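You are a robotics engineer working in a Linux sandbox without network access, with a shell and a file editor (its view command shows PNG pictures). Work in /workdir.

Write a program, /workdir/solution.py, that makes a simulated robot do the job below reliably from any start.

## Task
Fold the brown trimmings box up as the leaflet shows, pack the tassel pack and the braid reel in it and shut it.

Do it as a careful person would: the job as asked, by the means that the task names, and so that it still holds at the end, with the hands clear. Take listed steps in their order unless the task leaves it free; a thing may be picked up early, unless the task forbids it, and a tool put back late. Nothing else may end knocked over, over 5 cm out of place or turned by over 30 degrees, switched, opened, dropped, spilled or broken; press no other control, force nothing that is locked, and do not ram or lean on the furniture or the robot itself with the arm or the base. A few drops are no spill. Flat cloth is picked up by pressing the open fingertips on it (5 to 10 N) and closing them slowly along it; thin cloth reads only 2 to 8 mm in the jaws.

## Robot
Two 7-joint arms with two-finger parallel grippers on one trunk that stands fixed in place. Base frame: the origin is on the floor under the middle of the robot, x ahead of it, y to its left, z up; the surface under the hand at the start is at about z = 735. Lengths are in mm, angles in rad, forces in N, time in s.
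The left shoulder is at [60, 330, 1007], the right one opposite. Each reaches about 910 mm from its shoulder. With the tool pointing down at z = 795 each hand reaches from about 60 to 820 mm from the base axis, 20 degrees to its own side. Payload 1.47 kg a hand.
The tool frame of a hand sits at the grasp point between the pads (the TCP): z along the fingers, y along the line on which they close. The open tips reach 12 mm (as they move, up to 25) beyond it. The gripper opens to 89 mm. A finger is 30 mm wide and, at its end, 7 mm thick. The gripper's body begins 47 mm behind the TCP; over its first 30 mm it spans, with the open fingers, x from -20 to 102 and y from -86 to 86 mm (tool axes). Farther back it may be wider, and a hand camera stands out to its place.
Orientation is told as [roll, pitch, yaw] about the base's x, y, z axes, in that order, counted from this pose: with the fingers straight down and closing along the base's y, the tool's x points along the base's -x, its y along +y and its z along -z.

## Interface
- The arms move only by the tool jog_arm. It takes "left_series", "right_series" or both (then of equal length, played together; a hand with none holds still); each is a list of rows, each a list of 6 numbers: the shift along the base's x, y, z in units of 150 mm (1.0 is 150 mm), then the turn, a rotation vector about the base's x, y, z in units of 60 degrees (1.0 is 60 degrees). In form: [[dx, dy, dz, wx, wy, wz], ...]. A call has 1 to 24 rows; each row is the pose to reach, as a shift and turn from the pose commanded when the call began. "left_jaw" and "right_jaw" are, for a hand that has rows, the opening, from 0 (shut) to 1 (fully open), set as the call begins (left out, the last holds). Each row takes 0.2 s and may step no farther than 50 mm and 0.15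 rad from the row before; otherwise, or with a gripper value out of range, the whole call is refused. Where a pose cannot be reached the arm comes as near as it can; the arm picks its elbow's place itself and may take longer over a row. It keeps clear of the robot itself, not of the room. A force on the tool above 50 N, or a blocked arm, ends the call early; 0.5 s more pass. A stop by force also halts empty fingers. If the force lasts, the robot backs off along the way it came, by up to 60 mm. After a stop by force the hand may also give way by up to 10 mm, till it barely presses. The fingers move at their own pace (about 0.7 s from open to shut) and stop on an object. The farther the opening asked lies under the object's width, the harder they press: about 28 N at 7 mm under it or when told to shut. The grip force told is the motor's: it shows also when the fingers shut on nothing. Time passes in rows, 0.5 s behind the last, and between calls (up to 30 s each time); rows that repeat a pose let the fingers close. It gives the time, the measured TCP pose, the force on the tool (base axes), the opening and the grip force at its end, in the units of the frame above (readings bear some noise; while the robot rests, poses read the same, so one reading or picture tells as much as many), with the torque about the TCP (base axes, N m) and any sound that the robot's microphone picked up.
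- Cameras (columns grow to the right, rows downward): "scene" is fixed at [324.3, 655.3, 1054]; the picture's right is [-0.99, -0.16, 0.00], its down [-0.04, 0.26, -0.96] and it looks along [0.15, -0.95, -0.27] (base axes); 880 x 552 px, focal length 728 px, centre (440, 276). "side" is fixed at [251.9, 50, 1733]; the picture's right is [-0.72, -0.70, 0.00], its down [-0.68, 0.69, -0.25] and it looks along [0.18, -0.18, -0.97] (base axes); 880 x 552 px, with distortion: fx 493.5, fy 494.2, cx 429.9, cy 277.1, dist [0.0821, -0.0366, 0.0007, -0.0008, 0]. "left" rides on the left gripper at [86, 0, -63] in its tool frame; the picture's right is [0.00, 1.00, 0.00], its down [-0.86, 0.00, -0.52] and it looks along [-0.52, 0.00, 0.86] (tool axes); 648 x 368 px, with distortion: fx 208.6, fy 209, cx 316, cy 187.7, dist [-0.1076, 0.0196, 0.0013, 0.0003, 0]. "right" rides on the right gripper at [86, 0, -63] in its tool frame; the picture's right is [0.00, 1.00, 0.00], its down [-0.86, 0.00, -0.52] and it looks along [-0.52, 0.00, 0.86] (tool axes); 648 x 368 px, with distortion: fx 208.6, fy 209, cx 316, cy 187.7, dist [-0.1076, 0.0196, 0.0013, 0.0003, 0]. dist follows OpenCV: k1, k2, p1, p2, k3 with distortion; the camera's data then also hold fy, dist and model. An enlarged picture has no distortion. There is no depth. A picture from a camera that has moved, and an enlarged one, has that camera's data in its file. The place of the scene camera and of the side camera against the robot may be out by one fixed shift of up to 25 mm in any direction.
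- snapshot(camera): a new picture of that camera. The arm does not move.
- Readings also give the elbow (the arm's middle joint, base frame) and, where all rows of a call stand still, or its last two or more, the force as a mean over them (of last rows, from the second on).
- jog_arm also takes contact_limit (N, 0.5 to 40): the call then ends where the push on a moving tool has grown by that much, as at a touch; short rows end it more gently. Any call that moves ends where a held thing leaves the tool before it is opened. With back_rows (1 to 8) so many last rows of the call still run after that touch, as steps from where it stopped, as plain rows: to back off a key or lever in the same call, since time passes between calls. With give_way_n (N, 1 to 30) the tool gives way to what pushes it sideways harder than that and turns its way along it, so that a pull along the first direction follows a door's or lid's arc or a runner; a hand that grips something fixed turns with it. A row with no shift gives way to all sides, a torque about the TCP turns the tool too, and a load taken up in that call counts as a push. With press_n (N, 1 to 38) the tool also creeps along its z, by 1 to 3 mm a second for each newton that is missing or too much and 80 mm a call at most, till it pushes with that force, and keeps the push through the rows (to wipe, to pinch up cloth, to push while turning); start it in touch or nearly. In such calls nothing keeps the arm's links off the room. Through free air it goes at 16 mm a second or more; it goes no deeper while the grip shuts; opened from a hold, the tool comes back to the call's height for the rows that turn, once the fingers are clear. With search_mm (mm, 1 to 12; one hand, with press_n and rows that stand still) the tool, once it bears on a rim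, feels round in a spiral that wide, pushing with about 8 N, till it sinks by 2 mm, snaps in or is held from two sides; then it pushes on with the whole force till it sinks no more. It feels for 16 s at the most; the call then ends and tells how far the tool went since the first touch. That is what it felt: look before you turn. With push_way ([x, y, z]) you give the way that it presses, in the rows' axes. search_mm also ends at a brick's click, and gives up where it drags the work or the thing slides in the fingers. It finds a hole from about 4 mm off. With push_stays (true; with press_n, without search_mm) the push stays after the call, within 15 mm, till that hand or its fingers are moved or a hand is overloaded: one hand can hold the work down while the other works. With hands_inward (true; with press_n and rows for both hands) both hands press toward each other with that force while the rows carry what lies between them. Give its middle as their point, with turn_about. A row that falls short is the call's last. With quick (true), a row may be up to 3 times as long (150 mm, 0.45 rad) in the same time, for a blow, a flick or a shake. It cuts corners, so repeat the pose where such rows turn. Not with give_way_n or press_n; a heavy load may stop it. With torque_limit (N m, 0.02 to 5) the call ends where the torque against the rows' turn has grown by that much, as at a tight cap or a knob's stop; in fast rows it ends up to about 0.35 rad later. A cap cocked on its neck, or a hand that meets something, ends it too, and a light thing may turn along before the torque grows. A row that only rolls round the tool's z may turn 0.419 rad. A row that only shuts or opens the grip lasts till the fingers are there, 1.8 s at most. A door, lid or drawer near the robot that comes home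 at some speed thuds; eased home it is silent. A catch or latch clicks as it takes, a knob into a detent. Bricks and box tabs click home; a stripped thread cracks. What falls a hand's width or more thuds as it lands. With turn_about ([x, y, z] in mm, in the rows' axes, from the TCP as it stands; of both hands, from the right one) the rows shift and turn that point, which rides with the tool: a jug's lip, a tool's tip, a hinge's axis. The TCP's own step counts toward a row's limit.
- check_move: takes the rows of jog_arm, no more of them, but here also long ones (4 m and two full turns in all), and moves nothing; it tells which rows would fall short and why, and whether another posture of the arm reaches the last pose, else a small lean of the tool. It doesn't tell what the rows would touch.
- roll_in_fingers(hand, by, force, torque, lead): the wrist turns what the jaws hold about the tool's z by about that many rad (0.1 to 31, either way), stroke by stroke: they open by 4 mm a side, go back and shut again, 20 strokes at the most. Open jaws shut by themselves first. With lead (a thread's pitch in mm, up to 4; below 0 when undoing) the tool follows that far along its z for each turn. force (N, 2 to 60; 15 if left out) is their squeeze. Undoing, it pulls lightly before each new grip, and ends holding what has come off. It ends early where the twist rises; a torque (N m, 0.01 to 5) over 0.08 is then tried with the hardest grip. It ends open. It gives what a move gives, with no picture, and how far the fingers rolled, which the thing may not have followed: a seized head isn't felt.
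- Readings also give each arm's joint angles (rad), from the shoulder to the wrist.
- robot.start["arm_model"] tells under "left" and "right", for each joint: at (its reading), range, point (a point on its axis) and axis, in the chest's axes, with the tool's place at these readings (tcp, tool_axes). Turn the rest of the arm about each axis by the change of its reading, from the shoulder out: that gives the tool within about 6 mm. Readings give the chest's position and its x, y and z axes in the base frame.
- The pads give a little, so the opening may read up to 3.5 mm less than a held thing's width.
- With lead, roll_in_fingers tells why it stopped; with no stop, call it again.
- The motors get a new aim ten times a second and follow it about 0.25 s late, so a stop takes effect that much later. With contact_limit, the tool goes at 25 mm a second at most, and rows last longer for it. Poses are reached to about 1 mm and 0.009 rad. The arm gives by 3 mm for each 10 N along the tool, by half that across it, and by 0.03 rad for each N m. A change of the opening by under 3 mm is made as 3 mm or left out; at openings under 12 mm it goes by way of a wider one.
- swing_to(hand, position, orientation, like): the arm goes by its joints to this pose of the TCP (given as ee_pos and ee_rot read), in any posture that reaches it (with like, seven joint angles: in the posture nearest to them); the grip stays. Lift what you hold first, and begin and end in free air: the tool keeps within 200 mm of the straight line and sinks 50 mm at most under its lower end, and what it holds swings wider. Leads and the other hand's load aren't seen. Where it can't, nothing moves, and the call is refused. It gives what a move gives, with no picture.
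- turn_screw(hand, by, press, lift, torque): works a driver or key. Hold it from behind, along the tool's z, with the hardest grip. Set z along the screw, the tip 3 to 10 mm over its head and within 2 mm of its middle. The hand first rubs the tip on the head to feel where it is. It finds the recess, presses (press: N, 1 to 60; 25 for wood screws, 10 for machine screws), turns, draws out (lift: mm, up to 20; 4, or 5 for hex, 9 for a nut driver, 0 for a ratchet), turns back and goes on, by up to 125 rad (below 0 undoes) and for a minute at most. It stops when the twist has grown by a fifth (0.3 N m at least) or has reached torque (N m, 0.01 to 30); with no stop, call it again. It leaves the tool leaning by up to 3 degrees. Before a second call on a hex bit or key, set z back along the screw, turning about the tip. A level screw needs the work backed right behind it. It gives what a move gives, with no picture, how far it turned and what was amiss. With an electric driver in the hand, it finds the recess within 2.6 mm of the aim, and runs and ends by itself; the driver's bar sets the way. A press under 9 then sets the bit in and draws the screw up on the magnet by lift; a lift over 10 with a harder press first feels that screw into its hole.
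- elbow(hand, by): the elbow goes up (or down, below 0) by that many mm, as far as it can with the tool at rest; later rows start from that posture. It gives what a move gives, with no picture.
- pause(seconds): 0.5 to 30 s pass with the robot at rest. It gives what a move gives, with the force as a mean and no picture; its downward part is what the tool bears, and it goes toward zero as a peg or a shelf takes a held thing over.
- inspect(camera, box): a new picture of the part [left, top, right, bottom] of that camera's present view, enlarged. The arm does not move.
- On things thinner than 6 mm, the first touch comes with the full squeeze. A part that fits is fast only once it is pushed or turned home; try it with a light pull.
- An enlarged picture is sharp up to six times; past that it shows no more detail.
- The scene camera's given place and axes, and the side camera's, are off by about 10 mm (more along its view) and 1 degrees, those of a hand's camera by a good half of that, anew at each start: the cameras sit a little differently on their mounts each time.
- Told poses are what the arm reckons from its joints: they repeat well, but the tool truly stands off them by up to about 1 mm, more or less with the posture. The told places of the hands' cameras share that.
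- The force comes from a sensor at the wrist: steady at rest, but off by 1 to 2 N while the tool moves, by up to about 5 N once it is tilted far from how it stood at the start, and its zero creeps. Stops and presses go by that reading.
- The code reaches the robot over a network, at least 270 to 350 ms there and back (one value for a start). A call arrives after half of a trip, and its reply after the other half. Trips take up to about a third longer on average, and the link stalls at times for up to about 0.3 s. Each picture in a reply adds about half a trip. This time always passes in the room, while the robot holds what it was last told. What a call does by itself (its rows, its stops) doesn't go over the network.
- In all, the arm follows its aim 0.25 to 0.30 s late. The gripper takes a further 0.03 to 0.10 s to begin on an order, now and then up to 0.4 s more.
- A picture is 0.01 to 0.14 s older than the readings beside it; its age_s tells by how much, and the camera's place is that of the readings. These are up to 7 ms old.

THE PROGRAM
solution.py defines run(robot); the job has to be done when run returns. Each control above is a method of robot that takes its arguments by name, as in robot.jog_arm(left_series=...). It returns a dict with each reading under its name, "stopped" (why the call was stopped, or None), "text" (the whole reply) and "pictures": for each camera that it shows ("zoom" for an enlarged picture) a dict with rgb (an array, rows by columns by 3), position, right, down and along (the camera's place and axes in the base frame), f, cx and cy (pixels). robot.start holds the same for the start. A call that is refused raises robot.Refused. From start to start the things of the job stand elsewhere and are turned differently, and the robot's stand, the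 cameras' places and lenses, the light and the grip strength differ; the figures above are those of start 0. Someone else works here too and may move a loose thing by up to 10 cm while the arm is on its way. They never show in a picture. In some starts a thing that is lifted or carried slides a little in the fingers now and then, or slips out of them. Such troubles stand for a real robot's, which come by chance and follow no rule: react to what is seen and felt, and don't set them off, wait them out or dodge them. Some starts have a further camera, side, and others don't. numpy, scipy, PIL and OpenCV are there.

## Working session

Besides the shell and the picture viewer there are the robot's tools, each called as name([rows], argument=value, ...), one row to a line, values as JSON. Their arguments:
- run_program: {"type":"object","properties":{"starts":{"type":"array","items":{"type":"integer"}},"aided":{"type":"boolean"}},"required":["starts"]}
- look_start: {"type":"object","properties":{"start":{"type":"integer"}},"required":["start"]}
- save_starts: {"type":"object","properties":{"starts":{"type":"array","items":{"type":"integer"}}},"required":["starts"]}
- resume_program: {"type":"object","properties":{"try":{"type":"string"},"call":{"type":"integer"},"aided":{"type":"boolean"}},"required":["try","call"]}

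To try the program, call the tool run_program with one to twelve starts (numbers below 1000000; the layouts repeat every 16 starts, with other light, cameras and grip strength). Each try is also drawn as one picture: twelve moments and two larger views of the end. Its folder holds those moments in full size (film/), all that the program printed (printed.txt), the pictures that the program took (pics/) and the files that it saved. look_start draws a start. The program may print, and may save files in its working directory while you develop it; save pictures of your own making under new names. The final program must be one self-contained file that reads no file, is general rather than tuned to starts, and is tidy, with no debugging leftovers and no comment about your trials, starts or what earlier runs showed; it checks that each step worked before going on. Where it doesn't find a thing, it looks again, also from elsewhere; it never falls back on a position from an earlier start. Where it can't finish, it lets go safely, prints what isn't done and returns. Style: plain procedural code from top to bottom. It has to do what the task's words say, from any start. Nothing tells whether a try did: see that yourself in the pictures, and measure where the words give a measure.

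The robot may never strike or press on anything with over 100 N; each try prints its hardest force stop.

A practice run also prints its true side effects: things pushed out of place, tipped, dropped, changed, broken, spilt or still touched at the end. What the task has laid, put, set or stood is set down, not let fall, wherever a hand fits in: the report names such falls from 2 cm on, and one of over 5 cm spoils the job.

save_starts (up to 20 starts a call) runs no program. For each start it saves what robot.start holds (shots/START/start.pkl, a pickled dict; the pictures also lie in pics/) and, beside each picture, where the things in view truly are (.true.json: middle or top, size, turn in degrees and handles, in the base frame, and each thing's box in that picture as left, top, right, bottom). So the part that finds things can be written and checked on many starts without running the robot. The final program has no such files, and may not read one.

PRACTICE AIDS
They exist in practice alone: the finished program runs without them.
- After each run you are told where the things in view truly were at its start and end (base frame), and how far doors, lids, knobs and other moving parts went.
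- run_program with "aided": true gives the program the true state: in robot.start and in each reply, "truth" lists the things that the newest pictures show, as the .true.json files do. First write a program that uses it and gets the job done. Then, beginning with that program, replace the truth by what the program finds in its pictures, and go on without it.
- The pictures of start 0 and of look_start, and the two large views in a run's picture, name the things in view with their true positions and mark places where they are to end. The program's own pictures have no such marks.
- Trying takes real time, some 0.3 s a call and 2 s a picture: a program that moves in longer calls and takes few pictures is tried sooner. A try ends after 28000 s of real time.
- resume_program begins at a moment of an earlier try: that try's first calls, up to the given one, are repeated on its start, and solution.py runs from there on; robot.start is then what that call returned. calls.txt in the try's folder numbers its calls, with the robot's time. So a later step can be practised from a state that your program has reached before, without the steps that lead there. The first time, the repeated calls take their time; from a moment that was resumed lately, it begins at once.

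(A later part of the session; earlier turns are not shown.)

```bash
cd /workdir && cat src/a_head.py src/b_motion.py
```

```text
"""Fold the trimmings box, pack the tassel pack and the braid reel in it, and shut it.

Lengths are in mm and angles in degrees. Places on the box are given in its own frame:
the origin lies on the table under the middle of its floor, u points away from the robot,
v toward the front wall (the robot's left) and z up.
"""
import cv2
import numpy as np
from scipy.ndimage import maximum_filter
from scipy.spatial.transform import Rotation

HANDS = ("left", "right")
TABLE = 735.0
UP = np.array([0.0, 0.0, 1.0])
POINTING_DOWN = np.diag([-1.0, 1.0, -1.0])

# The width at which each thing is gripped, its place in the box and the yaw of the hand there.
THINGS = {"tassel pack": (45, (-25, -38), 180), "braid reel": (56, (26, 18), 270)}

state = {}


# ---------------------------------------------------------------- geometry

def vec(*values):
    return np.array(values, float)


def cos_sin(angle):
    return np.cos(np.radians(angle)), np.sin(np.radians(angle))


def turned(axis, angle):
    return Rotation.from_rotvec(np.radians(angle) * vec(*axis)).as_matrix()


def wrist(yaw, to_v=0, to_u=0):
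    """The turn of a hand: its yaw, then how far its wrist leans toward +v and toward +u."""
    return turned((0, 1, 0), to_u) @ turned((1, 0, 0), -to_v) @ turned(UP, yaw)


def to_base(points, frame=None):
    """Points of a frame (x, y, yaw) that lies on the table, by default the box's."""
    x, y, yaw = state["box"] if frame is None else frame
    return np.asarray(points, float) @ turned(UP, yaw).T + (x, y, TABLE)


def to_box(points, frame=None):
    x, y, yaw = state["box"] if frame is None else frame
    return (np.asarray(points, float) - (x, y, TABLE)) @ turned(UP, yaw)


def tip_length(opening):
    """How far the fingertips reach beyond the TCP."""
    return np.sqrt(55 ** 2 - (opening / 2 - 9) ** 2) - 29.9


def aim(point, turn, flank=0, opening=0, frame=None):
    """The TCP pose that puts the fingertips, or a flank of theirs along the tool's x, at a point."""
    frame = state["box"] if frame is None else frame
    axes = turned(UP, frame[2]) @ turn @ POINTING_DOWN
    return to_base(point, frame) - axes @ (flank, 0, tip_length(opening)), axes


# ---------------------------------------------------------------- moving the arms

def call(control, **arguments):
    reply = getattr(state["robot"], control)(**arguments)
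    if "left_ee_pos" in reply:
        state["reading"] = reply
    state["clicks"] += sum(line.count("click") for line in reply["text"].splitlines() if line.startswith("heard"))
    return reply


def measured(hand):
    reading = state["reading"]
    axes = Rotation.from_euler("xyz", reading[hand + "_ee_rot"]).as_matrix() @ POINTING_DOWN
    return vec(*reading[hand + "_ee_pos"]), axes


def opening_of(hand):
    return state["reading"][hand + "_gripper_width"]


def force_on(hand):
    return vec(*state["reading"][hand + "_wrist_force"])


def fingertip(hand):
    position, axes = measured(hand)
    return position + axes[:, 2] * tip_length(opening_of(hand))


def forward(hand, joints):
    """The TCP pose at these joint angles, with a point on each joint's axis and that axis."""
    model = state["arms"][hand]
    turn, shift, points, axes = np.eye(3), state["chest"], [], []
    for axis, point, change in zip(model["axis"], model["point"], np.subtract(joints, model["at"])):
        points.append(turn @ point + shift)
        axes.append(turn @ axis)
        step = turned(axis, np.degrees(change))
        shift = shift + turn @ (point - step @ point)
        turn = turn @ step
    return turn @ model["tcp"] + shift, turn @ np.transpose(model["tool_axes"]), np.array(points), np.array(axes)


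def posture(hand, pose):
    """Joint angles for a pose, elbow up and well inside the joints' ranges; None if there are none."""
    model = state["arms"][hand]
    low, high = np.transpose(model["range"])
    way = pose[0] - model["point"][0]
    bearing = np.arctan2(way[1], way[0])
    roll = (np.arctan2(-pose[1][1, 0], -pose[1][0, 0]) - bearing) % (2 * np.pi) - np.pi
    mirror = 1 if hand == "left" else -1
    rolls = [roll] if abs(roll) < 1.9 else [roll, roll - np.sign(roll) * 2 * np.pi]
    free = [0, 1, 3, 4, 5, 6]
    best, best_margin = None, 0.0
    for swivel in (0.0, 0.3, -0.3, 0.6, -0.6):
        for roll in rolls:
            joints = vec(-mirror * bearing, 0, swivel, 1.6, 0, 1.2, mirror * roll)
            for _ in range(30):
                position, axes, points, hinges = forward(hand, joints)
                miss = np.r_[(pose[0] - position) / 300, Rotation.from_matrix(pose[1] @ axes.T).as_rotvec()]
                if np.linalg.norm(miss) < 1e-3:
                    margin = np.minimum(joints - low, high - joints).min() - 0.2 * abs(swivel)
                    if margin > best_margin:
                        best, best_margin = joints, margin
                    break
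                slope = np.r_[np.cross(hinges, position - points).T / 300, hinges.T][:, free]
                step = np.linalg.solve(slope.T @ slope + 1e-3 * np.eye(6), slope.T @ miss)
                joints[free] += step * min(1, 0.4 / abs(step).max())
        if best_margin > 0.4:
            break
    return best


def give(hand, force):
    """How far the tool yields to a force, from the springiness of the joints and of the hand."""
    position, axes, points, hinges = forward(hand, state["reading"][hand + "_joint angles"])
    levers = np.cross(hinges, position + 20 * axes[:, 2] - points).T
    stiffness = vec(1.5, 1.5, 1, 1, 1, 0.8, 0.8) * 1e6
    return (levers / stiffness) @ levers.T @ force + 0.15 * (force + axes[:, 2] * (force @ axes[:, 2]))


def rows_along(paths, step):
    """Cut the hands' paths into rows that are short enough and keep in step with each other."""
    rows = {hand: [state["told"][hand]] for hand in paths}
    for index in range(max(len(path) for path in paths.values())):
        legs = {}
        for hand, path in paths.items():
            (start, start_axes), (end, end_axes) = rows[hand][-1], path[min(index, len(path) - 1)]
            legs[hand] = start, start_axes, end - start, Rotation.from_matrix(end_axes @ start_axes.T).as_rotvec()
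        count = int(max(max(np.linalg.norm(leg[2]) / step, np.linalg.norm(leg[3]) / 0.14) for leg in legs.values())) + 1
        for hand, (start, start_axes, shift, turn) in legs.items():
            for part in np.arange(1, count + 1) / count:
                rows[hand].append((start + part * shift, Rotation.from_rotvec(part * turn).as_matrix() @ start_axes))
    return {hand: poses[1:] for hand, poses in rows.items()}


def move(paths, step=40, wait=0, opening=None, **options):
    """Take hands through lists of poses. Only a touch that was asked for may end this early."""
    rows = {hand: poses + poses[-1:] * wait for hand, poses in rows_along(paths, step).items()}
    for first in range(0, max(len(poses) for poses in rows.values()), 24):
        arguments = dict(options)
        for hand, poses in rows.items():
            start, start_axes = state["told"][hand]
            arguments[hand + "_series"] = [
                np.r_[(position - start) / 150, Rotation.from_matrix(axes @ start_axes.T).as_rotvec() * 3 / np.pi].tolist()
                for position, axes in poses[first:first + 24]]
            if opening is not None and first == 0:
                arguments[hand + "_jaw"] = min(opening / 89, 1.0)
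        reply = call("jog_arm", **arguments)
        short = "out of reach" in reply["text"]
        for hand, poses in rows.items():
            state["told"][hand] = poses[first:first + 24][-1]
            if reply["stopped"] or short:
                state["told"][hand] = measured(hand)
            elif "press_n" in options:
                yielded = give(hand, force_on(hand))
                state["told"][hand] = measured(hand)[0] - yielded, state["told"][hand][1]
        if short:
            raise RuntimeError("a pose was out of reach")
        if reply["stopped"] and "contact_limit" not in options:
            raise RuntimeError(f"a move was stopped: {reply['stopped']}")
        if reply["stopped"]:
            break
    return reply


def go(hand, *poses, **options):
    return move({hand: list(poses) or [state["told"][hand]]}, **options)


def take_bearings(hand):
    """In free air the hand is where it was told to be: drop what error the bookkeeping has gathered."""
    (position, axes), (told, told_axes) = measured(hand), state["told"][hand]
    state["told"][hand] = (position if np.linalg.norm(position - told) > 1.2 else told,
                           axes if Rotation.from_matrix(axes @ told_axes.T).magnitude() > 0.008 else told_axes)


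def insist(hand, pose):
    """Make up for what the arm yields under a load."""
    for _ in range(3):
        miss = pose[0] - measured(hand)[0]
        if np.linalg.norm(miss) < 1.2 or np.linalg.norm(force_on(hand)) > 25:
            return
        go(hand, (state["told"][hand][0] + miss, pose[1]))


def press(hand, force, way, wait=4, **options):
    way = turned(UP, state["box"][2]) @ way
    return go(hand, wait=wait, press_n=force, push_way=(way / np.linalg.norm(way)).tolist(), **options)


def bear_down(hand, force, brace=(0, 0), wait=5):
    """Press down and keep it up. Creeping the way that the arm yields leaves no side force but `brace`."""
    push = turned(UP, state["box"][2]) @ (*brace, -force)
    way = give(hand, push)
    way /= np.linalg.norm(way)
    return go(hand, wait=wait, press_n=float(push @ way), push_way=way.tolist(), push_stays=True)


def rise(hands, height=100):
    """Take the load off the hands, then lift their fingertips straight up to a height over the table."""
    paths = {}
    for hand in hands:
        position, axes = measured(hand)[0], state["told"][hand][1]
        lift = max(TABLE + height - fingertip(hand)[2], 2)
        paths[hand] = [(position + UP * part, axes) for part in (0, 2, lift)]
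    move(paths)
    for hand in hands:
        take_bearings(hand)


def swing(hand, pose):
    """Go to a pose in free air, by the joints if the wrist has far to turn or the posture has drifted."""
    joints = posture(hand, pose)
    if joints is None:
        raise RuntimeError("a pose was out of reach")
    if abs(joints - state["reading"][hand + "_joint angles"]).max() > 0.3:
        orientation = Rotation.from_matrix(pose[1] @ POINTING_DOWN).as_euler("xyz")
        reply = call("swing_to", hand=hand, position=pose[0].tolist(), orientation=orientation.tolist(),
                     like=joints.tolist())
        state["told"][hand] = measured(hand) if reply["stopped"] else pose
        if reply["stopped"]:
            raise RuntimeError(f"a move was stopped: {reply['stopped']}")
    elif not (np.allclose(pose[0], state["told"][hand][0]) and np.allclose(pose[1], state["told"][hand][1])):
        go(hand, pose)


def travel(poses, opening=None):
    """Bring the hands through free air to poses that lie well apart; large turns are made once they are there."""
    paths = {}
    for hand, (position, axes) in poses.items():
        present = state["told"][hand][1]
        near = Rotation.from_matrix(axes @ present.T).magnitude() < 0.7
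        paths[hand] = [(position, axes if near else present)]
    move(paths, step=48, opening=opening)
    for hand, pose in poses.items():
        swing(hand, pose)
        take_bearings(hand)
```

```bash
cd /workdir && cat src/c_vision.py
```

```text
# ---------------------------------------------------------------- a model of the box

def both_halves(*half):
    return [*half, *[(-u, v) for u, v in half[::-1]]]


def lay_out_panels():
    """For each panel: the panel it hangs on, the way out from its crease, and its outline, which ends in the crease."""
    panels = {
        "floor": (None, (0, 1), both_halves((91.5, -76.6), (91.5, 76.7))),
        "front wall": ("floor", (0, 1), both_halves((92.9, 76.7), (92.9, 131.7))),
        "wall top": ("front wall", (0, 1), both_halves((92.9, 131.7), (92.9, 138.4))),
        "inner wall": ("wall top", (0, 1), both_halves((89, 138.4), (86, 191.8), (67, 191.8), (67, 194.8),
                                                       (33.5, 194.8), (33.5, 191.8))),
        "back wall": ("floor", (0, -1), both_halves((91.7, -76.6), (91.7, -131.6))),
        "lid": ("back wall", (0, -1), both_halves((87, -131.6), (87, -274.8))),
        "flap": ("lid", (0, -1), both_halves((82.9, -274.8), (71, -323))),
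    }
    side = vec((91.5, -73.2), (146.8, -73.2), (146.8, 73.2), (91.5, 73.2))
    ear = vec((145, 73.2), (145, 114), (135.2, 133.7), (95, 133.7), (95, 73.2))
    wing = vec((87, -139), (97, -141), (107.5, -147.5), (118, -160), (134.8, -190), (134.8, -252), (87, -269))
    for where, sign in (("far", 1), ("near", -1)):
        panels[where + " side"] = ("floor", (sign, 0), side * (sign, 1))
        panels[where + " front ear"] = (where + " side", (0, 1), ear * (sign, 1))
        panels[where + " back ear"] = (where + " side", (0, -1), ear * (sign, -1))
        panels[where + " wing"] = ("lid", (sign, 0), wing * (sign, 1))
    return panels


def draw_blank():
    """A map of the flat blank, four pixels to the mm, that holds each panel's number."""
    blank = np.full((2 * BLANK_REACH, 2 * BLANK_REACH), 255, np.uint8)
    for number, (_, _, outline) in enumerate(PANELS.values()):
        cv2.fillPoly(blank, [np.round(4 * vec(*outline) + BLANK_REACH).astype(np.int32)], number)
    return blank


def panel_at(points):
    cells = np.clip(np.round(4 * points[:, :2]) + BLANK_REACH, 0, 2 * BLANK_REACH - 1).astype(int)
    return BLANK[cells[:, 1], cells[:, 0]]


def dashes(corners, height):
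    """Short strokes along a line through these corners, each as a pair of points."""
    strokes = []
    for start, end in zip(vec(*corners), vec(*corners[1:])):
        length = np.linalg.norm(end - start)
        for along in np.linspace(2, length - 2, int(length / 4)):
            strokes.append([(*(start + (end - start) * (along + more) / length), height) for more in (0, 1)])
    return np.reshape(strokes, (-1, 2, 3))


def cut_edges(name):
    """Strokes along both rims of a panel's cut edges; the floor has only those of its slots."""
    if name == "floor":
        slot = vec((32, 68), (68.8, 68), (68.8, 72.4), (32, 72.4), (32, 68))
        return np.concatenate([dashes(slot * (sign, 1), THICKNESS) for sign in (1, -1)])
    strokes = np.concatenate([dashes(PANELS[name][2], height) for height in (0, THICKNESS)])
    aside = 0.8 * np.cross(strokes[:, 1] - strokes[:, 0], UP)
    return strokes[(panel_at(strokes[:, 0] + aside) == 255) | (panel_at(strokes[:, 0] - aside) == 255)]


def crease_edges(name):
    """Strokes along the outer and the inner corner that a panel's crease makes once it is folded."""
    _, out, outline = PANELS[name]
    ends = vec(outline[0], outline[-1])
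    return np.concatenate([dashes(ends - 0.8 * vec(*out), 0), dashes(ends + 1.6 * vec(*out), THICKNESS)])


THICKNESS = 2.8
BLANK_REACH = 1320
PANELS = lay_out_panels()
BLANK = draw_blank()
EDGES = {name: cut_edges(name) for name in PANELS}
FOLDED_EDGES = {name: np.concatenate([EDGES[name], crease_edges(name)]) for name in PANELS}
RIMS = {name: dashes([*outline, outline[0]], THICKNESS / 2)[:, 0] for name, (_, _, outline) in PANELS.items()}


def hangs_on(name, others):
    return name in others or (name is not None and hangs_on(PANELS[name][0], others))


def folded(angles):
    """The turn and the shift that take each panel from the flat blank to its place."""
    places = {None: (np.eye(3), np.zeros(3))}
    for name, (parent, out, outline) in PANELS.items():
        turn, shift = places[parent]
        crease, fold = vec(*outline[0], THICKNESS / 2), turned((out[1], -out[0], 0), angles[name])
        places[name] = turn @ fold, shift + turn @ (crease - fold @ crease)
    return places


def in_place(points, places):
    """Points that are given panel by panel on the flat blank, in the frame of the folded box."""
    return np.concatenate([flat @ places[name][0].T + places[name][1] for name, flat in points.items()])


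def edges_in_sight(view, box, angles, names):
    """For each of these panels, the strokes that no card hides from a view."""
    places, eye = folded(angles), to_box(camera_of(view)[0], box)
    strokes = {name: (FOLDED_EDGES if angles[name] > 45 else EDGES)[name] for name in names}
    spots = in_place(strokes, places)[:, 0]
    hidden = np.zeros(len(spots), bool)
    for number, name in enumerate(PANELS):
        turn, shift = places[name]
        points, origin = (spots - shift) @ turn, (eye - shift) @ turn
        behind = (THICKNESS if origin[2] > THICKNESS / 2 else 0) - points[:, 2]
        part = behind / (origin[2] - points[:, 2] + 1e-9)
        pierced = panel_at(points + part[:, None] * (origin - points)) == number
        hidden |= pierced & (abs(behind) > 0.1) & (part > 0) & (part < 1)
    ends = np.cumsum([len(flat) for flat in strokes.values()])
    return {name: flat[~gone] for (name, flat), gone in zip(strokes.items(), np.split(hidden, ends))}


# ---------------------------------------------------------------- seeing

FLAT = dict.fromkeys(PANELS, 0.0)
FAINT_EDGE = 0.015                          # change of brightness from pixel to pixel
MOUNT_ERROR = (5, 5, 7, 0.5, 0.5, 0.5)
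SHUT_FINGERS = both_halves((11, 31), (16, -8), (32, -16), (65, -34), (95, -50), (95, -80))


def camera_of(view, mount=None):
    """The place and the axes of a view's camera, with the error of its mount (a shift and a turn) taken out."""
    mount = state["mounts"][view["hand"]] if mount is None else mount
    axes = vec(view["right"], view["down"], view["along"])
    return view["position"] + mount[:3] @ axes, Rotation.from_rotvec(np.radians(mount[3:])).as_matrix() @ axes


def project(view, points, mount=None):
    """The pixels of points in the base frame, as complex numbers."""
    position, axes = camera_of(view, mount)
    x, y, depth = np.moveaxis(((points - position) @ axes.T).astype(np.float32), -1, 0)
    depth = np.maximum(depth, 0.4 * np.hypot(x, y))
    x, y = x / depth, y / depth
    k1, k2, p1, p2, k3 = map(float, view["dist"])
    square = x * x + y * y
    scale = 1 + square * (k1 + square * (k2 + square * k3)) + 2 * (p1 * y + p2 * x)
    return view["cx"] + view["f"] * (x * scale + p2 * square) + 1j * (view["cy"] + view["fy"] * (y * scale + p1 * square))


def blurred(image, sigma):
    return cv2.GaussianBlur(image, (0, 0), sigma)


def sample(image, pixels):
    if pixels.size == 0:
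        return np.zeros(pixels.shape + image.shape[2:])
    places = np.atleast_2d(pixels).astype(np.complex64)
    values = cv2.remap(image, places.real.copy(), places.imag.copy(), cv2.INTER_LINEAR)
    return values.reshape(pixels.shape + image.shape[2:])


def slopes_of(image):
    return [cv2.Scharr(image, cv2.CV_32F, *order) / 32 for order in ((1, 0), (0, 1))]


def prepare_view(picture, hand, tool):
    """Add maps to a picture: where the bare mat shows, and each pixel's edge as a vector at twice its angle."""
    view = {"fy": picture["f"], "dist": np.zeros(5), **picture, "hand": hand}
    rgb = blurred(view["rgb"].astype(np.float32), 0.7)
    across, down = slopes_of(rgb) / (blurred(rgb.mean(2), 3)[..., None] + 25)
    edges = np.dstack([(down ** 2 - across ** 2).mean(2), -2 * (across * down).mean(2)])
    edges /= cv2.dilate((down ** 2 + across ** 2).mean(2), np.ones((3, 3)))[..., None] + FAINT_EDGE ** 2
    green = np.uint8(rgb[..., 0] + 6 < 0.9 * rgb[..., 1])
    mat = cv2.erode(cv2.morphologyEx(green, cv2.MORPH_CLOSE, np.ones((5, 5))), np.ones((5, 5)))
    outline = project(view, tool[0] + vec(*[(15, y, z) for y, z in SHUT_FINGERS]) @ tool[1].T)
    fingers = cv2.fillPoly(np.zeros_like(mat), [np.int32(np.c_[outline.real, outline.imag])], 1)
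    edges[(mat | fingers) > 0] = 0
    view.update(edges=edges, mat=np.float32(mat > fingers))
    for scale, sigma in (("fine", 0.8), ("coarse", 2.5)):
        standing_out = (blurred(edges, sigma) - blurred(edges, 4 * sigma)) * (1 + sigma)
        view[scale] = np.dstack([standing_out, blurred(view["mat"], sigma)])
    return view


def take_view(hand):
    return prepare_view(call("snapshot", camera=hand)["pictures"][hand], hand, measured(hand))


def agreement(view, strokes, scale):
    """How well each stroke lies on an edge that runs its way. Strokes on the bare mat count against."""
    pixels = project(view, strokes)
    run = pixels[..., 1] - pixels[..., 0]
    doubled = (run / (abs(run) + 1e-6)) ** 2
    seen = sample(view[scale], pixels[..., 0])
    return (seen[..., 0] * doubled.real + seen[..., 1] * doubled.imag - 0.5 * seen[..., 2]) * np.minimum(abs(run), 1)


def fit_of(views, box, angles, names=PANELS, scale="fine"):
    """How well these panels fit the views: their edges count for them, and any mat that they should hide against."""
    fit, places = 0, folded(angles)
    for view in views:
        fit += agreement(view, to_base(in_place(edges_in_sight(view, box, angles, names), places), box), scale).sum()
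        card = np.zeros_like(view["mat"])
        for name in names:
            rim = project(view, to_base(in_place({name: RIMS[name]}, places), box))
            cv2.fillPoly(card, [np.int32(np.c_[rim.real, rim.imag].round())], 1)
        fit -= (card * view["mat"]).sum() / 30
    return fit


def settle(views, box, angles, names=PANELS, play=0, calibrate=False):
    """Pull the model onto the nearest edges. Creases give by about `play`, the cameras' mounts with `calibrate`."""
    values = np.r_[box, state["mounts"]["left"], state["mounts"]["right"], [angles[name] for name in PANELS]]
    leeway = np.r_[100, 100, 30, calibrate * vec(*2 * MOUNT_ERROR), [play * (abs(angles[name]) > 4) for name in PANELS]]
    usual, free = np.r_[box, np.zeros(12), values[15:]], np.flatnonzero(leeway)
    strokes = [edges_in_sight(view, box, angles, names) for view in views]

    def pixels_at(values):
        places, mounts = folded(dict(zip(PANELS, values[15:]))), {"left": values[3:9], "right": values[9:15]}
        return [project(view, to_base(in_place(flat, places), values[:3]), mounts[view["hand"]])
                for view, flat in zip(views, strokes)]

    start = np.concatenate(pixels_at(values))
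    run = start[:, 1] - start[:, 0]
    moves = [np.concatenate(pixels_at(values + 0.1 * step))[:, 0] - start[:, 0] for step in np.eye(len(values))[free]]
    slopes = 10 * (moves * run.conj()).imag.T / (abs(run[:, None]) + 1e-6)
    for width in np.geomspace(7, 1.1, 40) if calibrate else np.geomspace(4, 1.1, 14):
        offsets, seen = width * np.linspace(-2.5, 2.5, 25), []
        for view, pixels in zip(views, pixels_at(values)):
            way = np.exp(1j * np.angle(pixels[:, 1:] - pixels[:, :1]))
            seen.append(sample(view["edges"], pixels[:, :1] + 1j * way * offsets) @ (1, 1j) / way ** 2)
        seen = np.concatenate(seen)
        pull = np.maximum(seen.real - abs(seen.imag), 0) ** 2 * np.exp(-0.5 * (offsets / width) ** 2)
        weighted = slopes.T * pull.max(1) * np.minimum(abs(run), 1)
        stiffness = (2 / leeway[free]) ** 2
        values[free] += np.linalg.solve(weighted @ slopes + np.diag(stiffness),
                                        weighted @ (pull @ offsets / (pull.sum(1) + 1e-9)) + stiffness * (usual - values)[free])
    state["mounts"] = {"left": values[3:9], "right": values[9:15]}
    return values[:3], dict(zip(PANELS, values[15:]))


def likely_poses(views, around, reach, turn, angles, names=PANELS):
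    """The poses of the box, within a reach and a turn of another, at which these panels fit best at a rough look."""
    steps, yaws = np.arange(-reach, reach + 1, 8), np.arange(-turn, turn + 1, 3)
    shifts = np.stack(np.meshgrid(steps, steps, [0], indexing="ij"), -1).reshape(-1, 1, 1, 3)
    fits = np.zeros((len(yaws), len(steps), len(steps)))
    for view in views:
        strokes = in_place(edges_in_sight(view, around, angles, names), folded(angles))
        strokes = strokes[::len(strokes) // 140 + 1]
        for layer, yaw in zip(fits, yaws):
            layer += agreement(view, to_base(strokes, around + (0, 0, yaw)) + shifts, "coarse").sum(1).reshape(layer.shape)
    peaks = np.argwhere(fits == maximum_filter(fits, 5))
    return [around + (steps[x], steps[y], yaws[yaw]) for yaw, x, y in peaks[np.argsort(-fits[tuple(peaks.T)])[:5]]]


def find_blank(view, around):
    """The pose of the flat blank in the view of a camera whose mount is not known yet, and how well it fits."""
    found = []
    for guess in likely_poses([view], around, 200, 54, FLAT):
        box = settle([view], guess, FLAT, calibrate=True)[0]
        found.append((box, fit_of([view], box, FLAT)))
        state["mounts"][view["hand"]] = np.zeros(6)
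    return max(found, key=lambda entry: entry[1])


def find_box(views, shapes):
    """The pose and the angles of the box and how well they fit. It is folded as expected or has one of these shapes."""
    expected = state["angles"]
    steady = [name for name in PANELS if not hangs_on(name, shapes[0])]
    guesses = [state["box"], *likely_poses(views, state["box"], 120, 24, expected, steady)]
    box = max((settle(views, guess, expected, steady)[0] for guess in guesses),
              key=lambda box: fit_of(views, box, expected, steady))
    shapes = sorted(({**expected, **shape} for shape in shapes), key=lambda shape: -fit_of(views, box, shape, scale="coarse"))
    found = []
    for shape in (expected, *shapes[:4]):
        pose, angles = settle(views, box, shape, play=3)
        found.append((pose, angles, fit_of(views, pose, angles) + 4 * (shape is expected)))
    return max(found, key=lambda entry: entry[2])


def from_above(view, middle, reach, height):
    """A view redrawn as a map of a level square, a pixel to the mm, with x to the right and y downward."""
    steps = np.arange(-reach, reach + 1)
    points = np.stack(np.meshgrid(middle[0] + steps, middle[1] + steps, TABLE + height), -1)[:, :, 0]
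    return blurred(sample(view["rgb"].astype(np.float32), project(view, points)), 1)


def spot_pack(chart):
    """The purple patch that comes nearest to the pack's size: its middle, its heading and whether it lies flat."""
    red, green, blue = np.moveaxis(chart + 15, -1, 0)
    purple = red * blue / green ** 2
    best, least_misfit = None, 110
    for level in (1.4, 1.25, 1.15, 1.08, 1.02):
        mask = cv2.morphologyEx(np.uint8(purple > level), cv2.MORPH_OPEN, np.ones((3, 3)))
        mask = cv2.morphologyEx(mask, cv2.MORPH_CLOSE, np.ones((7, 7)))
        for patch in cv2.findContours(mask, cv2.RETR_EXTERNAL, cv2.CHAIN_APPROX_SIMPLE)[0]:
            middle, size, angle = cv2.minAreaRect(patch)
            excess = np.sort(size) - (46, 86)
            misfit = np.maximum(excess, -2.5 * excess).sum()
            whole = 0 < patch.min() and patch.max() < len(chart) - 1
            if whole and misfit < least_misfit and cv2.fillPoly(0 * mask, [patch], 1)[purple > 1.25].sum() > 500:
                best, least_misfit = (vec(*middle), angle + 90 * (size[1] > size[0]), misfit < 25), misfit
    return best


def spot_oval(chart):
    """The patch of the reel's size that comes nearest to an ellipse, for a reel that leans or lies upside down."""
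    best, least_misfit = None, 0.03
    for level in range(20, 250, 10):
        for patch in cv2.findContours(np.uint8(chart[..., 2] > level), cv2.RETR_LIST, cv2.CHAIN_APPROX_NONE)[0]:
            if 90 < len(patch) < 240:
                middle, size, angle = cv2.fitEllipse(patch)
                radii = np.linalg.norm((patch[:, 0] - middle) @ turned(UP, angle)[:2, :2] / np.maximum(size, 1), axis=1)
                if 42 < max(size) < 76 and min(size) > 18 and 2 * radii.std() < least_misfit:
                    best, least_misfit = (vec(*middle), 0, False), 2 * radii.std()
    state["oval_fit"] = least_misfit
    return best


def spot_reel(chart):
    """The same for the reel. Its white rim and dark hub show even where the sun bleaches its label."""
    x, y = np.meshgrid(np.arange(-34, 35), np.arange(-34, 35))
    radius = np.hypot(x, y) + 1e-6

    def rising_at(channel, ring):
        slopes = np.dstack(slopes_of(chart[..., channel]))
        slopes /= np.linalg.norm(slopes, axis=2, keepdims=True) + 1
        band = np.exp(-0.5 * (radius - ring) ** 2)
        return sum(cv2.filter2D(slopes[..., axis], -1, np.float32(part / radius * band / band.sum()))
                   for axis, part in enumerate((x, y)))

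    rims = [0.6 * rising_at(2, 23.5 * size) - rising_at(2, 28.5 * size) for size in (0.96, 1, 1.04)]
    _, fit, _, middle = cv2.minMaxLoc(np.max(rims, 0) + 0.5 * rising_at(0, 5))
    state["reel_fit"] = fit
    return (vec(*middle), 0, True) if fit > 1.05 else spot_oval(chart)


def find_things(view, around, reach):
    """Note where the things lie that a view shows within reach of a point, and tell their names."""
    chart = from_above(view, around, reach, 21)
    found = {name: place for name, place in zip(THINGS, (spot_pack(chart), spot_reel(chart))) if place}
    for name, (middle, heading, flat) in found.items():
        heading = (heading + 80) % 180 - 80
        before = state["things"].get(name, (0, 0, heading))[2]
        if abs(heading - before) > 170:
            heading -= 180 * np.sign(heading - before)
        state["things"][name] = vec(*(middle - reach + around[:2]), heading)
        state["flat"][name] = flat
    return list(found)


def look(shapes=({},)):
    """Find the box anew with both hands' cameras; if it does not show, try again from elsewhere."""
    for u, v, z in ((0, 0, 0), (20, -50, 40), (30, 50, 40)):
        travel({"left": aim((u - 85, v + 90, z + 225), wrist(180, 30, -18)),
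                "right": aim((u - 10, v - 170, z + 240), wrist(180, -30))}, opening=0)
        box, angles, fit = find_box([take_view(hand) for hand in HANDS], shapes)
        if fit > 70:
            state.update(box=box, angles=angles)
            return
    raise RuntimeError("the box is not to be seen")


def seek(name):
    """Look for a thing where it last lay, then from higher up, there and on the way to the box."""
    last, box = state["things"][name], state["box"]
    for part, height in ((0, 140), (0, 250), (1, 250), (0.5, 250), (0.75, 200), (1.2, 250)):
        x, y, _ = last + part * (box - last)
        travel({"left": aim((0, 0, height), wrist(180), frame=(x, y, last[2] * (height < 200)))}, opening=89)
        if name in find_things(take_view("left"), (x, y), height + 50):
            return
    raise RuntimeError(f"the {name} is not to be seen")
```

```bash
cd /workdir && sed -n 1,420p src/d_steps.py
```

```text
# ---------------------------------------------------------------- folding

LEFT_LEANING = wrist(180, to_v=30)
RIGHT_LEANING = wrist(180, to_v=-30)
RIGHT_FAR = wrist(0, to_v=-30)      # keeps the hand's camera away from the leaflet
LEFT_ACROSS = wrist(270, to_u=-8)
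RIGHT_ACROSS = wrist(90)
NEAREST = 215                       # how close a wrist can come to its shoulder


def stand_by(left_turn, right_turn, middle=0, apart=110, height=160):
    """Hold the shut hands over a part of the box, one on either side of it."""
    travel({"left": aim((0, middle + apart, height), left_turn),
            "right": aim((0, middle - apart, height), right_turn)}, opening=0)


def hold_down(hand, spot, turn, force=25, brace=(0, 0), height=3):
    """Pin the card with one hand so that the other can push on it."""
    go(hand, aim((*spot, height + 60), turn), aim((*spot, height + 4), turn))
    bear_down(hand, force, brace)


def panel_frame(hinge, out, turn, flank):
    """A function that puts a flank of the fingers so far out from a crease and so high over the table."""
    return lambda distance, height: aim((*(vec(*hinge) + distance * vec(*out)), height), turn, flank)


def meet_edge(hand, at, out, distance, force):
    """Slide the fingertips over the table till their flank bears on a cut edge; tell how far off it was met."""
    out = turned(UP, state["box"][2]) @ (*out, 0)
    take_bearings(hand)
    go(hand, at(distance + 5, 5))
    zero = force_on(hand)
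    press(hand, max(3 + zero[2], 1), -UP)
    position, axes = state["told"][hand]
    go(hand, (position - 9 * out, axes), step=3)
    for _ in range(4):
        surplus = force_on(hand) - zero - force * out - 3 * UP
        if abs(surplus @ out) < 1.5 and abs(surplus[2]) < 3:
            break
        go(hand, (state["told"][hand][0] + give(hand, surplus), axes), step=3)
    return (measured(hand)[0] - at(distance, 0)[0]) @ out * out


def carry_edge(hand, out, length, angles):
    """Keep bearing on a panel's edge and take it round its crease through these angles."""
    out = turned(UP, state["box"][2]) @ (*out, 0)
    position, axes = state["told"][hand]
    preload = (measured(hand)[0] - position) @ out
    arc = length * np.transpose(cos_sin(angles)) - preload * np.transpose(cos_sin((angles - angles[0]) / 2))
    go(hand, *[(position + shift, axes) for shift in (arc[1:] - arc[0]) @ vec(out, UP)])


def fold_panel(name, hand, turn, flank, hinge, out, length, bend):
    """Raise a panel and bend it so far past its place that it springs back to it."""
    at = panel_frame(hinge, out, turn, flank)
    start = max(state["angles"][name], 0)
    if start < 22:
        go(hand, at(length + 5, 40))
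        miss = meet_edge(hand, at, out, length * cos_sin(start)[0], 11)
        if np.linalg.norm(miss) > 9:
            raise RuntimeError("its edge was not where it was seen")
        state["box"] = state["box"] + miss
        carry_edge(hand, out, length, start + (57 - start) * np.linspace(0, 1, 24) ** 1.3)
    go(hand, at(length + 5, 0.76 * length), at(length + 5, 0.2 * length))
    take_bearings(hand)

    def behind(angle):
        c, s = cos_sin(angle)
        if angle <= 90:
            return at(length * c + 1.4, length * s - 13)
        return at((length - 13) * c + 1.4 * s, (length - 13) * s + 1.4 * (1 - c) + 5 * abs(turn[2, 1]))

    go(hand, *[behind(angle) for angle in np.linspace(27, bend, 17)])
    insist(hand, behind(bend))
    call("pause", seconds=8)
    go(hand, *[behind(angle) for angle in np.linspace(bend, 0.45 * bend, 6)])
    rise(HANDS)


def fold_crosswise(name, sign, crease, length, middle, bend):
    """Fold a side or a wing: the far one with the right hand, the near one with the left."""
    hand, holder = ("right", "left") if sign > 0 else ("left", "right")
    turns = {"left": LEFT_LEANING, "right": RIGHT_FAR if sign > 0 else RIGHT_LEANING}
    places = {"left": middle + 11, "right": middle - 11}
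    stand_by(turns["left"], turns["right"], max(middle, -180))
    move({hand: [aim((sign * (crease + length + 20), places[hand], 100), turns[hand])],
          holder: [aim((-10 * sign, places[holder], 100), turns[holder])]})
    hold_down(holder, (-10 * sign, places[holder]), turns[holder], brace=(6 * sign, 0))
    fold_panel(name, hand, turns[hand], 15, (sign * crease, places[hand]), (sign, 0), length, bend)


def fold_side(name, more):
    fold_crosswise(name, 1 if "far" in name else -1, 91.5, 55.3, 0, 148 + more)


def fold_wing(name, more):
    fold_crosswise(name, 1 if "far" in name else -1, 87, 47.8, -216, 155 + more)


def fold_flap(name, more):
    stand_by(LEFT_LEANING, RIGHT_ACROSS, -180)
    move({"right": [aim((0, -343, 100), RIGHT_ACROSS)], "left": [aim((0, -175, 100), LEFT_LEANING)]})
    hold_down("left", (0, -175), LEFT_LEANING, brace=(0, -6))
    fold_panel(name, "right", RIGHT_ACROSS, -15, (0, -274.8), (0, -1), 48.2, 95 + more)


def fold_ear(name, more):
    """Sweep an ear round its upright crease. It is pushed low down, or its corner would dig into the card below."""
    side, end = (1 if "far" in name else -1), (1 if "front" in name else -1)
    hand, holder, holding = ("left", "right", RIGHT_LEANING) if end > 0 else ("right", "left", LEFT_LEANING)

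    def behind(angle, height=8):
        c, s = cos_sin(angle)
        along, normal = vec(-side * s, end * c, 0), vec(side * c, end * s, 0)
        reach = np.interp(angle, (30, 90), (50, 42))
        point = vec(side * 91.5, end * 73.2, height) + reach * along + (1.4 + 15 * abs(c) + 5 * abs(s)) * normal
        if end > 0:
            return aim(point, wrist(180, to_v=20))
        cramped = max(NEAREST - np.linalg.norm((to_base(point) - state["arms"][hand]["point"][0])[:2]), 0)
        return aim(point, wrist(180, to_v=np.interp(angle, (30, 80), (0, -15)), to_u=0.21 * cramped))

    start, bend = min(state["angles"][name], 60) - 17, 140 + 5 * end
    stand_by(LEFT_LEANING, RIGHT_LEANING)
    move({hand: [behind(start, 100)], holder: [aim((0, -45 * end, 100), holding)]})
    hold_down(holder, (0, -45 * end), holding, force=20)
    go(hand, behind(start), step=25)
    go(hand, *[behind(angle) for angle in np.linspace(start, 60, 12)])
    go(hand, *[behind(angle) for angle in np.linspace(60, bend, 9)])
    call("pause", seconds=5)
    go(hand, *[behind(angle) for angle in np.linspace(bend, 55, 6)])
    if end > 0:
        # The ears have bent the side outward; it has to stand upright for the front wall to pass over them.
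        go(hand, *[aim((side * u, v, z), wrist(180, to_v=35)) for u, v, z in ((120, 110, 30), (120, 55, 35))])
        go(hand, *[aim((side * u, 55, 35), wrist(180, to_v=35)) for u in (105, 105, 105, 118)], step=8)
    rise(HANDS)


def at_front(v, z, lean=-8):
    """The left hand's pose for work on the front wall; the fingertips span 30 mm across the wall."""
    return aim((0, v, z), wrist(270, to_u=lean))


def raise_front():
    """Lift the lying front wall and ease it back, so that it stays up far enough for the fingers to get behind it.

    A first small lift leaves its edge just above the table, where the fingers get a surer hold on it.
    """
    at = panel_frame((0, 76.7), (0, 1), LEFT_ACROSS, -15)
    go("left", at(122, 120), at(122, 40))
    for top, rest in ((22, 3), (58, 18)):
        if np.linalg.norm(meet_edge("left", at, (0, 1), 115.1, 8)) < 9:
            carry_edge("left", (0, 1), 115.1, np.r_[np.linspace(0, top, 16), np.linspace(top, rest, 9)])
        go("left", at(122, max(to_box(fingertip("left"))[2], 5)), step=5)


def roll_over():
    """Stand the front wall up and bend its inner half down into the box.

    The fingers shift inward only while they ride on the very end of the card. Dragged under more load,
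    the wall would wedge itself between the sides.
    """
    go("left", at_front(214, 75), at_front(214, 10))
    take_bearings("left")
    zero = force_on("left")
    if state["angles"]["wall top"] + state["angles"]["inner wall"] < 65:
        go("left", *[at_front(93 + 115 * c, 115 * s - 16) for c, s in zip(*cos_sin(np.linspace(13, 90, 12)))])
        go("left", at_front(69, 101), at_front(48, 88), at_front(36, 78), at_front(16, 74), step=10)
        go("left", at_front(17, 58), at_front(21, 40), at_front(32, 25), step=5)
    else:
        # Creases that have been bent before are too limp to lead the wall: it is carried up by its ridge.
        def on_ridge(angle, radius):
            c, s = cos_sin(angle + 3)
            return aim((0, 76.7 + radius * c, 1.4 + radius * s), wrist(270, 0.85 * (90 - angle), -8))

        go("left", at_front(150, 10), at_front(95, 35), at_front(145, 40), at_front(145, 70), on_ridge(51, 75), step=20)
        go("left", *[on_ridge(angle, 58.5) for angle in np.linspace(51, 90, 10)], step=5)
        go("left", at_front(56, 60), at_front(48, 53), at_front(35, 41), at_front(32, 25), step=4)
    if np.linalg.norm(force_on("left") - zero) < 1.5:
        raise RuntimeError("it slipped off the fingers")


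def press_top():
    """Lean the hand along the wall: its body then presses on the top while the fingers keep the inner half in."""
    lean = -27 if posture("left", at_front(30, 17, 32)) is None else 27
    bear_down("left", 0, brace=(0, 10))
    strain = (state["told"]["left"][0] - at_front(53, 17)[0]) * (1, 1, 0)
    go("left", *[(position + strain, axes) for position, axes in (at_front(53, 17, part) for part in np.linspace(-8, lean, 8))])
    for force in (30, 34, 37):
        try:
            bear_down("left", force, brace=(0, 4), wait=8)
        except RuntimeError:
            go("left", at_front(55, 15, lean))
        if state["clicks"] >= 2:
            break
    rise(["left"], 25)
    go("left", at_front(45, 30, lean), at_front(45, 30))


def push_tabs_home():
    """Push on the foot of the inner half till its tabs have slid over the floor and click into their slots."""
    box, pinned = state["box"], measured("right")[0]
    go("left", at_front(33, 8), at_front(48, 7), step=4)
    for force in (21, 24, 27, 27):
        press("left", force, vec(0, 1, 0.15), wait=8)
        state["box"] = box + (measured("right")[0] - pinned) * (1, 1, 0)
        if state["clicks"] < 2 and to_box(fingertip("left"))[1] > 51:
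            press_top()
            go("left", at_front(48, 8), step=8)
        if state["clicks"] >= 2:
            go("left", at_front(42, 12), at_front(42, 75), step=15)
            return
    raise RuntimeError("its tabs do not click home")


def fold_front(name, more):
    """Raise the front wall, roll its inner half over the ears and press its tabs into the slots."""
    stand_by(LEFT_ACROSS, RIGHT_LEANING)
    go("right", aim((0, -42, 100), RIGHT_LEANING))
    if state["angles"]["front wall"] < 27:
        hold_down("right", (0, -42), RIGHT_LEANING, brace=(0, 3))
        raise_front()
        rise(["right"], 20)
    hold_down("right", (0, -42), RIGHT_LEANING, force=28, brace=(0, -5))
    if state["angles"]["front wall"] > 80:
        go("left", at_front(33, 80))
    else:
        state["clicks"] = 0
        roll_over()
    push_tabs_home()
    rise(HANDS)


def behind_lid(angle, lap, u=0):
    """The right hand's flank behind the end of the lid, which stands at an angle about the back crease."""
    c, s = cos_sin(angle)
    return aim((u, -78 - 199 * c, 199 * s - lap), RIGHT_ACROSS, -15)


def on_lid(slope, distance, turn, u=0):
    """The right hand's flank on the lid, which rises at a slope from the top of the upright back wall."""
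    c, s = cos_sin(slope)
    return aim((u, -76.6 + distance * c - 1.4 * s, 56.4 + distance * s + 1.4 * c), turn, -15)


def fold_back(name, more):
    """Take the lid by its flap and raise the back wall with it until it meets the ears."""

    def grip(angles, distance=26):
        directions = np.cumsum(angles)
        out, up = vec(55, 143.2, distance) @ np.transpose(cos_sin(directions))
        return aim((0, -76.6 - out, 1.4 + up), wrist(180, to_v=max(directions[2] - 90, -35)))

    start = [state["angles"][panel] for panel in ("back wall", "lid", "flap")]
    upright, at_rest = (89, 2, 24), (38, 4, 52)
    move({"left": [aim((0, -25, 110), LEFT_LEANING)], "right": [grip(start, 140)]})
    hold_down("left", (0, -25), LEFT_LEANING, force=15)
    go("right", grip(start, 70), opening=32, wait=2)
    go("right", grip(start), step=15)
    go("right", opening=0)
    try:
        go("right", *[grip(angles, 26 - angles[0] / 35) for angles in np.linspace(start, upright, 20)], wait=4)
        call("pause", seconds=4)
        go("right", *[grip(angles, 26 - angles[0] / 35) for angles in np.linspace(upright, at_rest, 12)])
    finally:
        go("right", opening=32)
    go("right", grip(at_rest, 75), step=20)
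    rise(["left"], 150)


def best_place():
    """Where the box should lie: square to the robot, in reach of both hands and clear of the board."""
    room = 100 if state["angles"]["front wall"] > 80 else 242
    reach = 395 - np.sqrt(660 ** 2 - (state["work_x"] - 70) ** 2)
    return vec(state["work_x"], min(max(state["box"][1], reach), state["board_edge"] - room), 0)


def shift_box(name, more):
    """Take the box by its upright far side and slide it to its best place."""
    start, goal = state["box"], best_place()
    grip = (91.5, 0, 22)
    stand_by(LEFT_LEANING, RIGHT_ACROSS, 20, 120, 200)
    travel({"left": aim((-40, 170, 160), LEFT_LEANING, frame=(goal[0], max(goal[1], start[1]), 0)),
            "right": aim((91.5, -40, 130), RIGHT_ACROSS)})
    go("right", aim((91.5, 0, 80), RIGHT_ACROSS), opening=50, wait=2)
    go("right", aim(grip, RIGHT_ACROSS), step=20)
    go("right", opening=0)
    try:
        if opening_of("right") > 8:
            raise RuntimeError("the fingers did not close on the side of the box")
        go("right", *[aim(grip, RIGHT_ACROSS, frame=frame) for frame in np.linspace(start, goal, 6)], step=15)
        state["box"] = goal
    finally:
        go("right", opening=40)
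    rise(["right"], 130)


# ---------------------------------------------------------------- packing and shutting

OUTLINES = {
    "tassel pack": dashes([*both_halves((42.5, -22.5), (42.5, 22.5)), (42.5, -22.5)], 0)[:, 0],
    "braid reel": vec(*[(28 * c, 28 * s, 0) for c, s in zip(*cos_sin(np.arange(0, 360, 8)))]),
    "box": dashes([*both_halves((90, -73), (90, 72)), (90, -73)], 0)[:, 0],
}


def over_thing(name, height):
    """The left hand's pose in which its fingertips, once shut on a thing, are so high over the table."""
    return aim((0, 0, height), wrist(180), opening=THINGS[name][0], frame=state["things"][name])


def place_in_box(name):
    return to_box((*state["things"][name][:2], TABLE))[:2]


def is_inside(name):
    return all(abs(place_in_box(name)) < (75, 60))


def neighbours(name):
    """Points along the box's walls and round the other thing."""
    frames = {**state["things"], "box": state["box"]}
    return {other: to_base(OUTLINES[other], frame) for other, frame in frames.items() if other != name}


def finger_room(name, turn=0):
    """The play that a thing's neighbours leave a finger beside it, with the hand turned so."""
    room = 28
    for other, points in neighbours(name).items():
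        across, along, _ = abs(to_box(points, state["things"][name] + (0, 0, turn))).T
        room = min(room, along[across < 19].min(initial=200) - THINGS[name][0] / 2 - (22 if other == "box" else 11))
    return room


def close_in(name):
    """Bring the left hand down over a thing till a look from close by shows it where it was expected."""
    for _ in range(4):
        seek(name)
        travel({"left": over_thing(name, 140)})
        go("left", over_thing(name, 55))
        aimed_at = state["things"][name]
        if name in find_things(take_view("left"), aimed_at, 125) and all(abs(state["things"][name] - aimed_at) < 15):
            if name == "braid reel":
                state["things"][name][2] = max((0, 30, 60, 90, 120, -30), key=lambda turn: finger_room(name, turn))
            return
    raise RuntimeError("it does not lie still")


def draw_clear(name):
    """Draw a thing that leans or is hemmed in away from its neighbours, with the fingertips on its top."""
    frame, points = state["things"][name], np.concatenate(list(neighbours(name).values()))
    ways = [vec(*cos_sin(angle), 0) for angle in range(0, 360, 15)]
    way = max(ways, key=lambda way: sum(np.hypot(*(points - frame - far * way).T[:2]).min() for far in (5, 15, 30)))
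    go("left", aim((0, 0, 75), wrist(180), frame=frame))
    go("left", opening=0)
    go("left", aim((0, 0, 12), wrist(180), frame=frame), step=3, contact_limit=4)
    press("left", 4, -UP)
    position, axes = state["told"]["left"]
    go("left", (position + 30 * way, axes), step=1.5, press_n=4)
    rise(["left"], 100)


def take_hold(name):
    """Feel the way down on either side of a thing and grip it low."""
    width = THINGS[name][0]
    opening = width + max(finger_room(name), 10)
    go("left", over_thing(name, 56), opening=opening, wait=2)
    touched = (go("left", over_thing(name, 21), contact_limit=5)["stopped"]
               or go("left", over_thing(name, 5), contact_limit=4, step=1.5)["stopped"])
    if touched and fingertip("left")[2] > TABLE + 13:
        raise RuntimeError("the fingers came down on something")
    go("left", opening=width - 8)
    if abs(opening_of("left") - width) > 4.5:
        go("left", opening=opening)
        raise RuntimeError("the fingers did not get hold of it")


def pack(name, more):
    """Pick a thing up with the left hand, carry it low, and set it down on the floor of the box."""
    width, place, yaw = THINGS[name]

    def over_place(height):
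        return aim((*place, height), wrist(yaw), opening=width)

    go("right", aim((0, -290, 240), RIGHT_LEANING))
    close_in(name)
    if finger_room(name) < 11 + more or not state["flat"][name]:
        draw_clear(name)
        close_in(name)
    take_hold(name)
    try:
        start, axes = over_thing(name, 36)
        end = over_place(78)[0]
        near = start + max(1 - 170 / np.linalg.norm(end - start), 0) * (end - start) * (1, 1, 0)
        go("left", (start, axes), (near, axes), (vec(*near[:2], end[2]), axes), over_place(78), over_place(30), step=22)
        go("left", over_place(2), step=3, contact_limit=4)
    except RuntimeError:
        if abs(opening_of("left") - width) < 4.5:
            position, axes = state["told"]["left"]
            go("left", (vec(*position[:2], over_place(2)[0][2]), axes), contact_limit=4)
        raise
    finally:
        go("left", opening=width + 10)
    rise(["left"], 130)
    state["things"][name] = vec(*over_place(0)[0][:2], state["box"][2])


def shut_lid(name, more):
    """Swing the lid over, wings inside, then curl its flap in behind the front wall and press the lid down."""
    holding, tucking, backing = wrist(270, to_u=-40), wrist(270, to_v=10), wrist(90, to_v=-7)

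    def on_flap(slope, curl, sag):
        (c, s), (a, b) = cos_sin(slope), cos_sin(slope - curl)
        return aim((0, -76.6 - sag + 143.2 * c + 21 * a - 1.4 * b, 56.4 + 143.2 * s + 21 * b + 1.4 * a), tucking, -15)

    stand_by(wrist(270), RIGHT_ACROSS, -110, 190, 225)
    move({"left": [aim((-80, 80, 125), holding)], "right": [aim((-20, -300, 160), RIGHT_ACROSS)]})
    hold_down("left", (-80, 80), holding, force=20, height=62)
    go("right", aim((-20, -300, 55), RIGHT_ACROSS),
       *[behind_lid(angle, np.interp(angle, (60, 90), (30, 42)), -20) for angle in np.linspace(25, 90, 9)],
```

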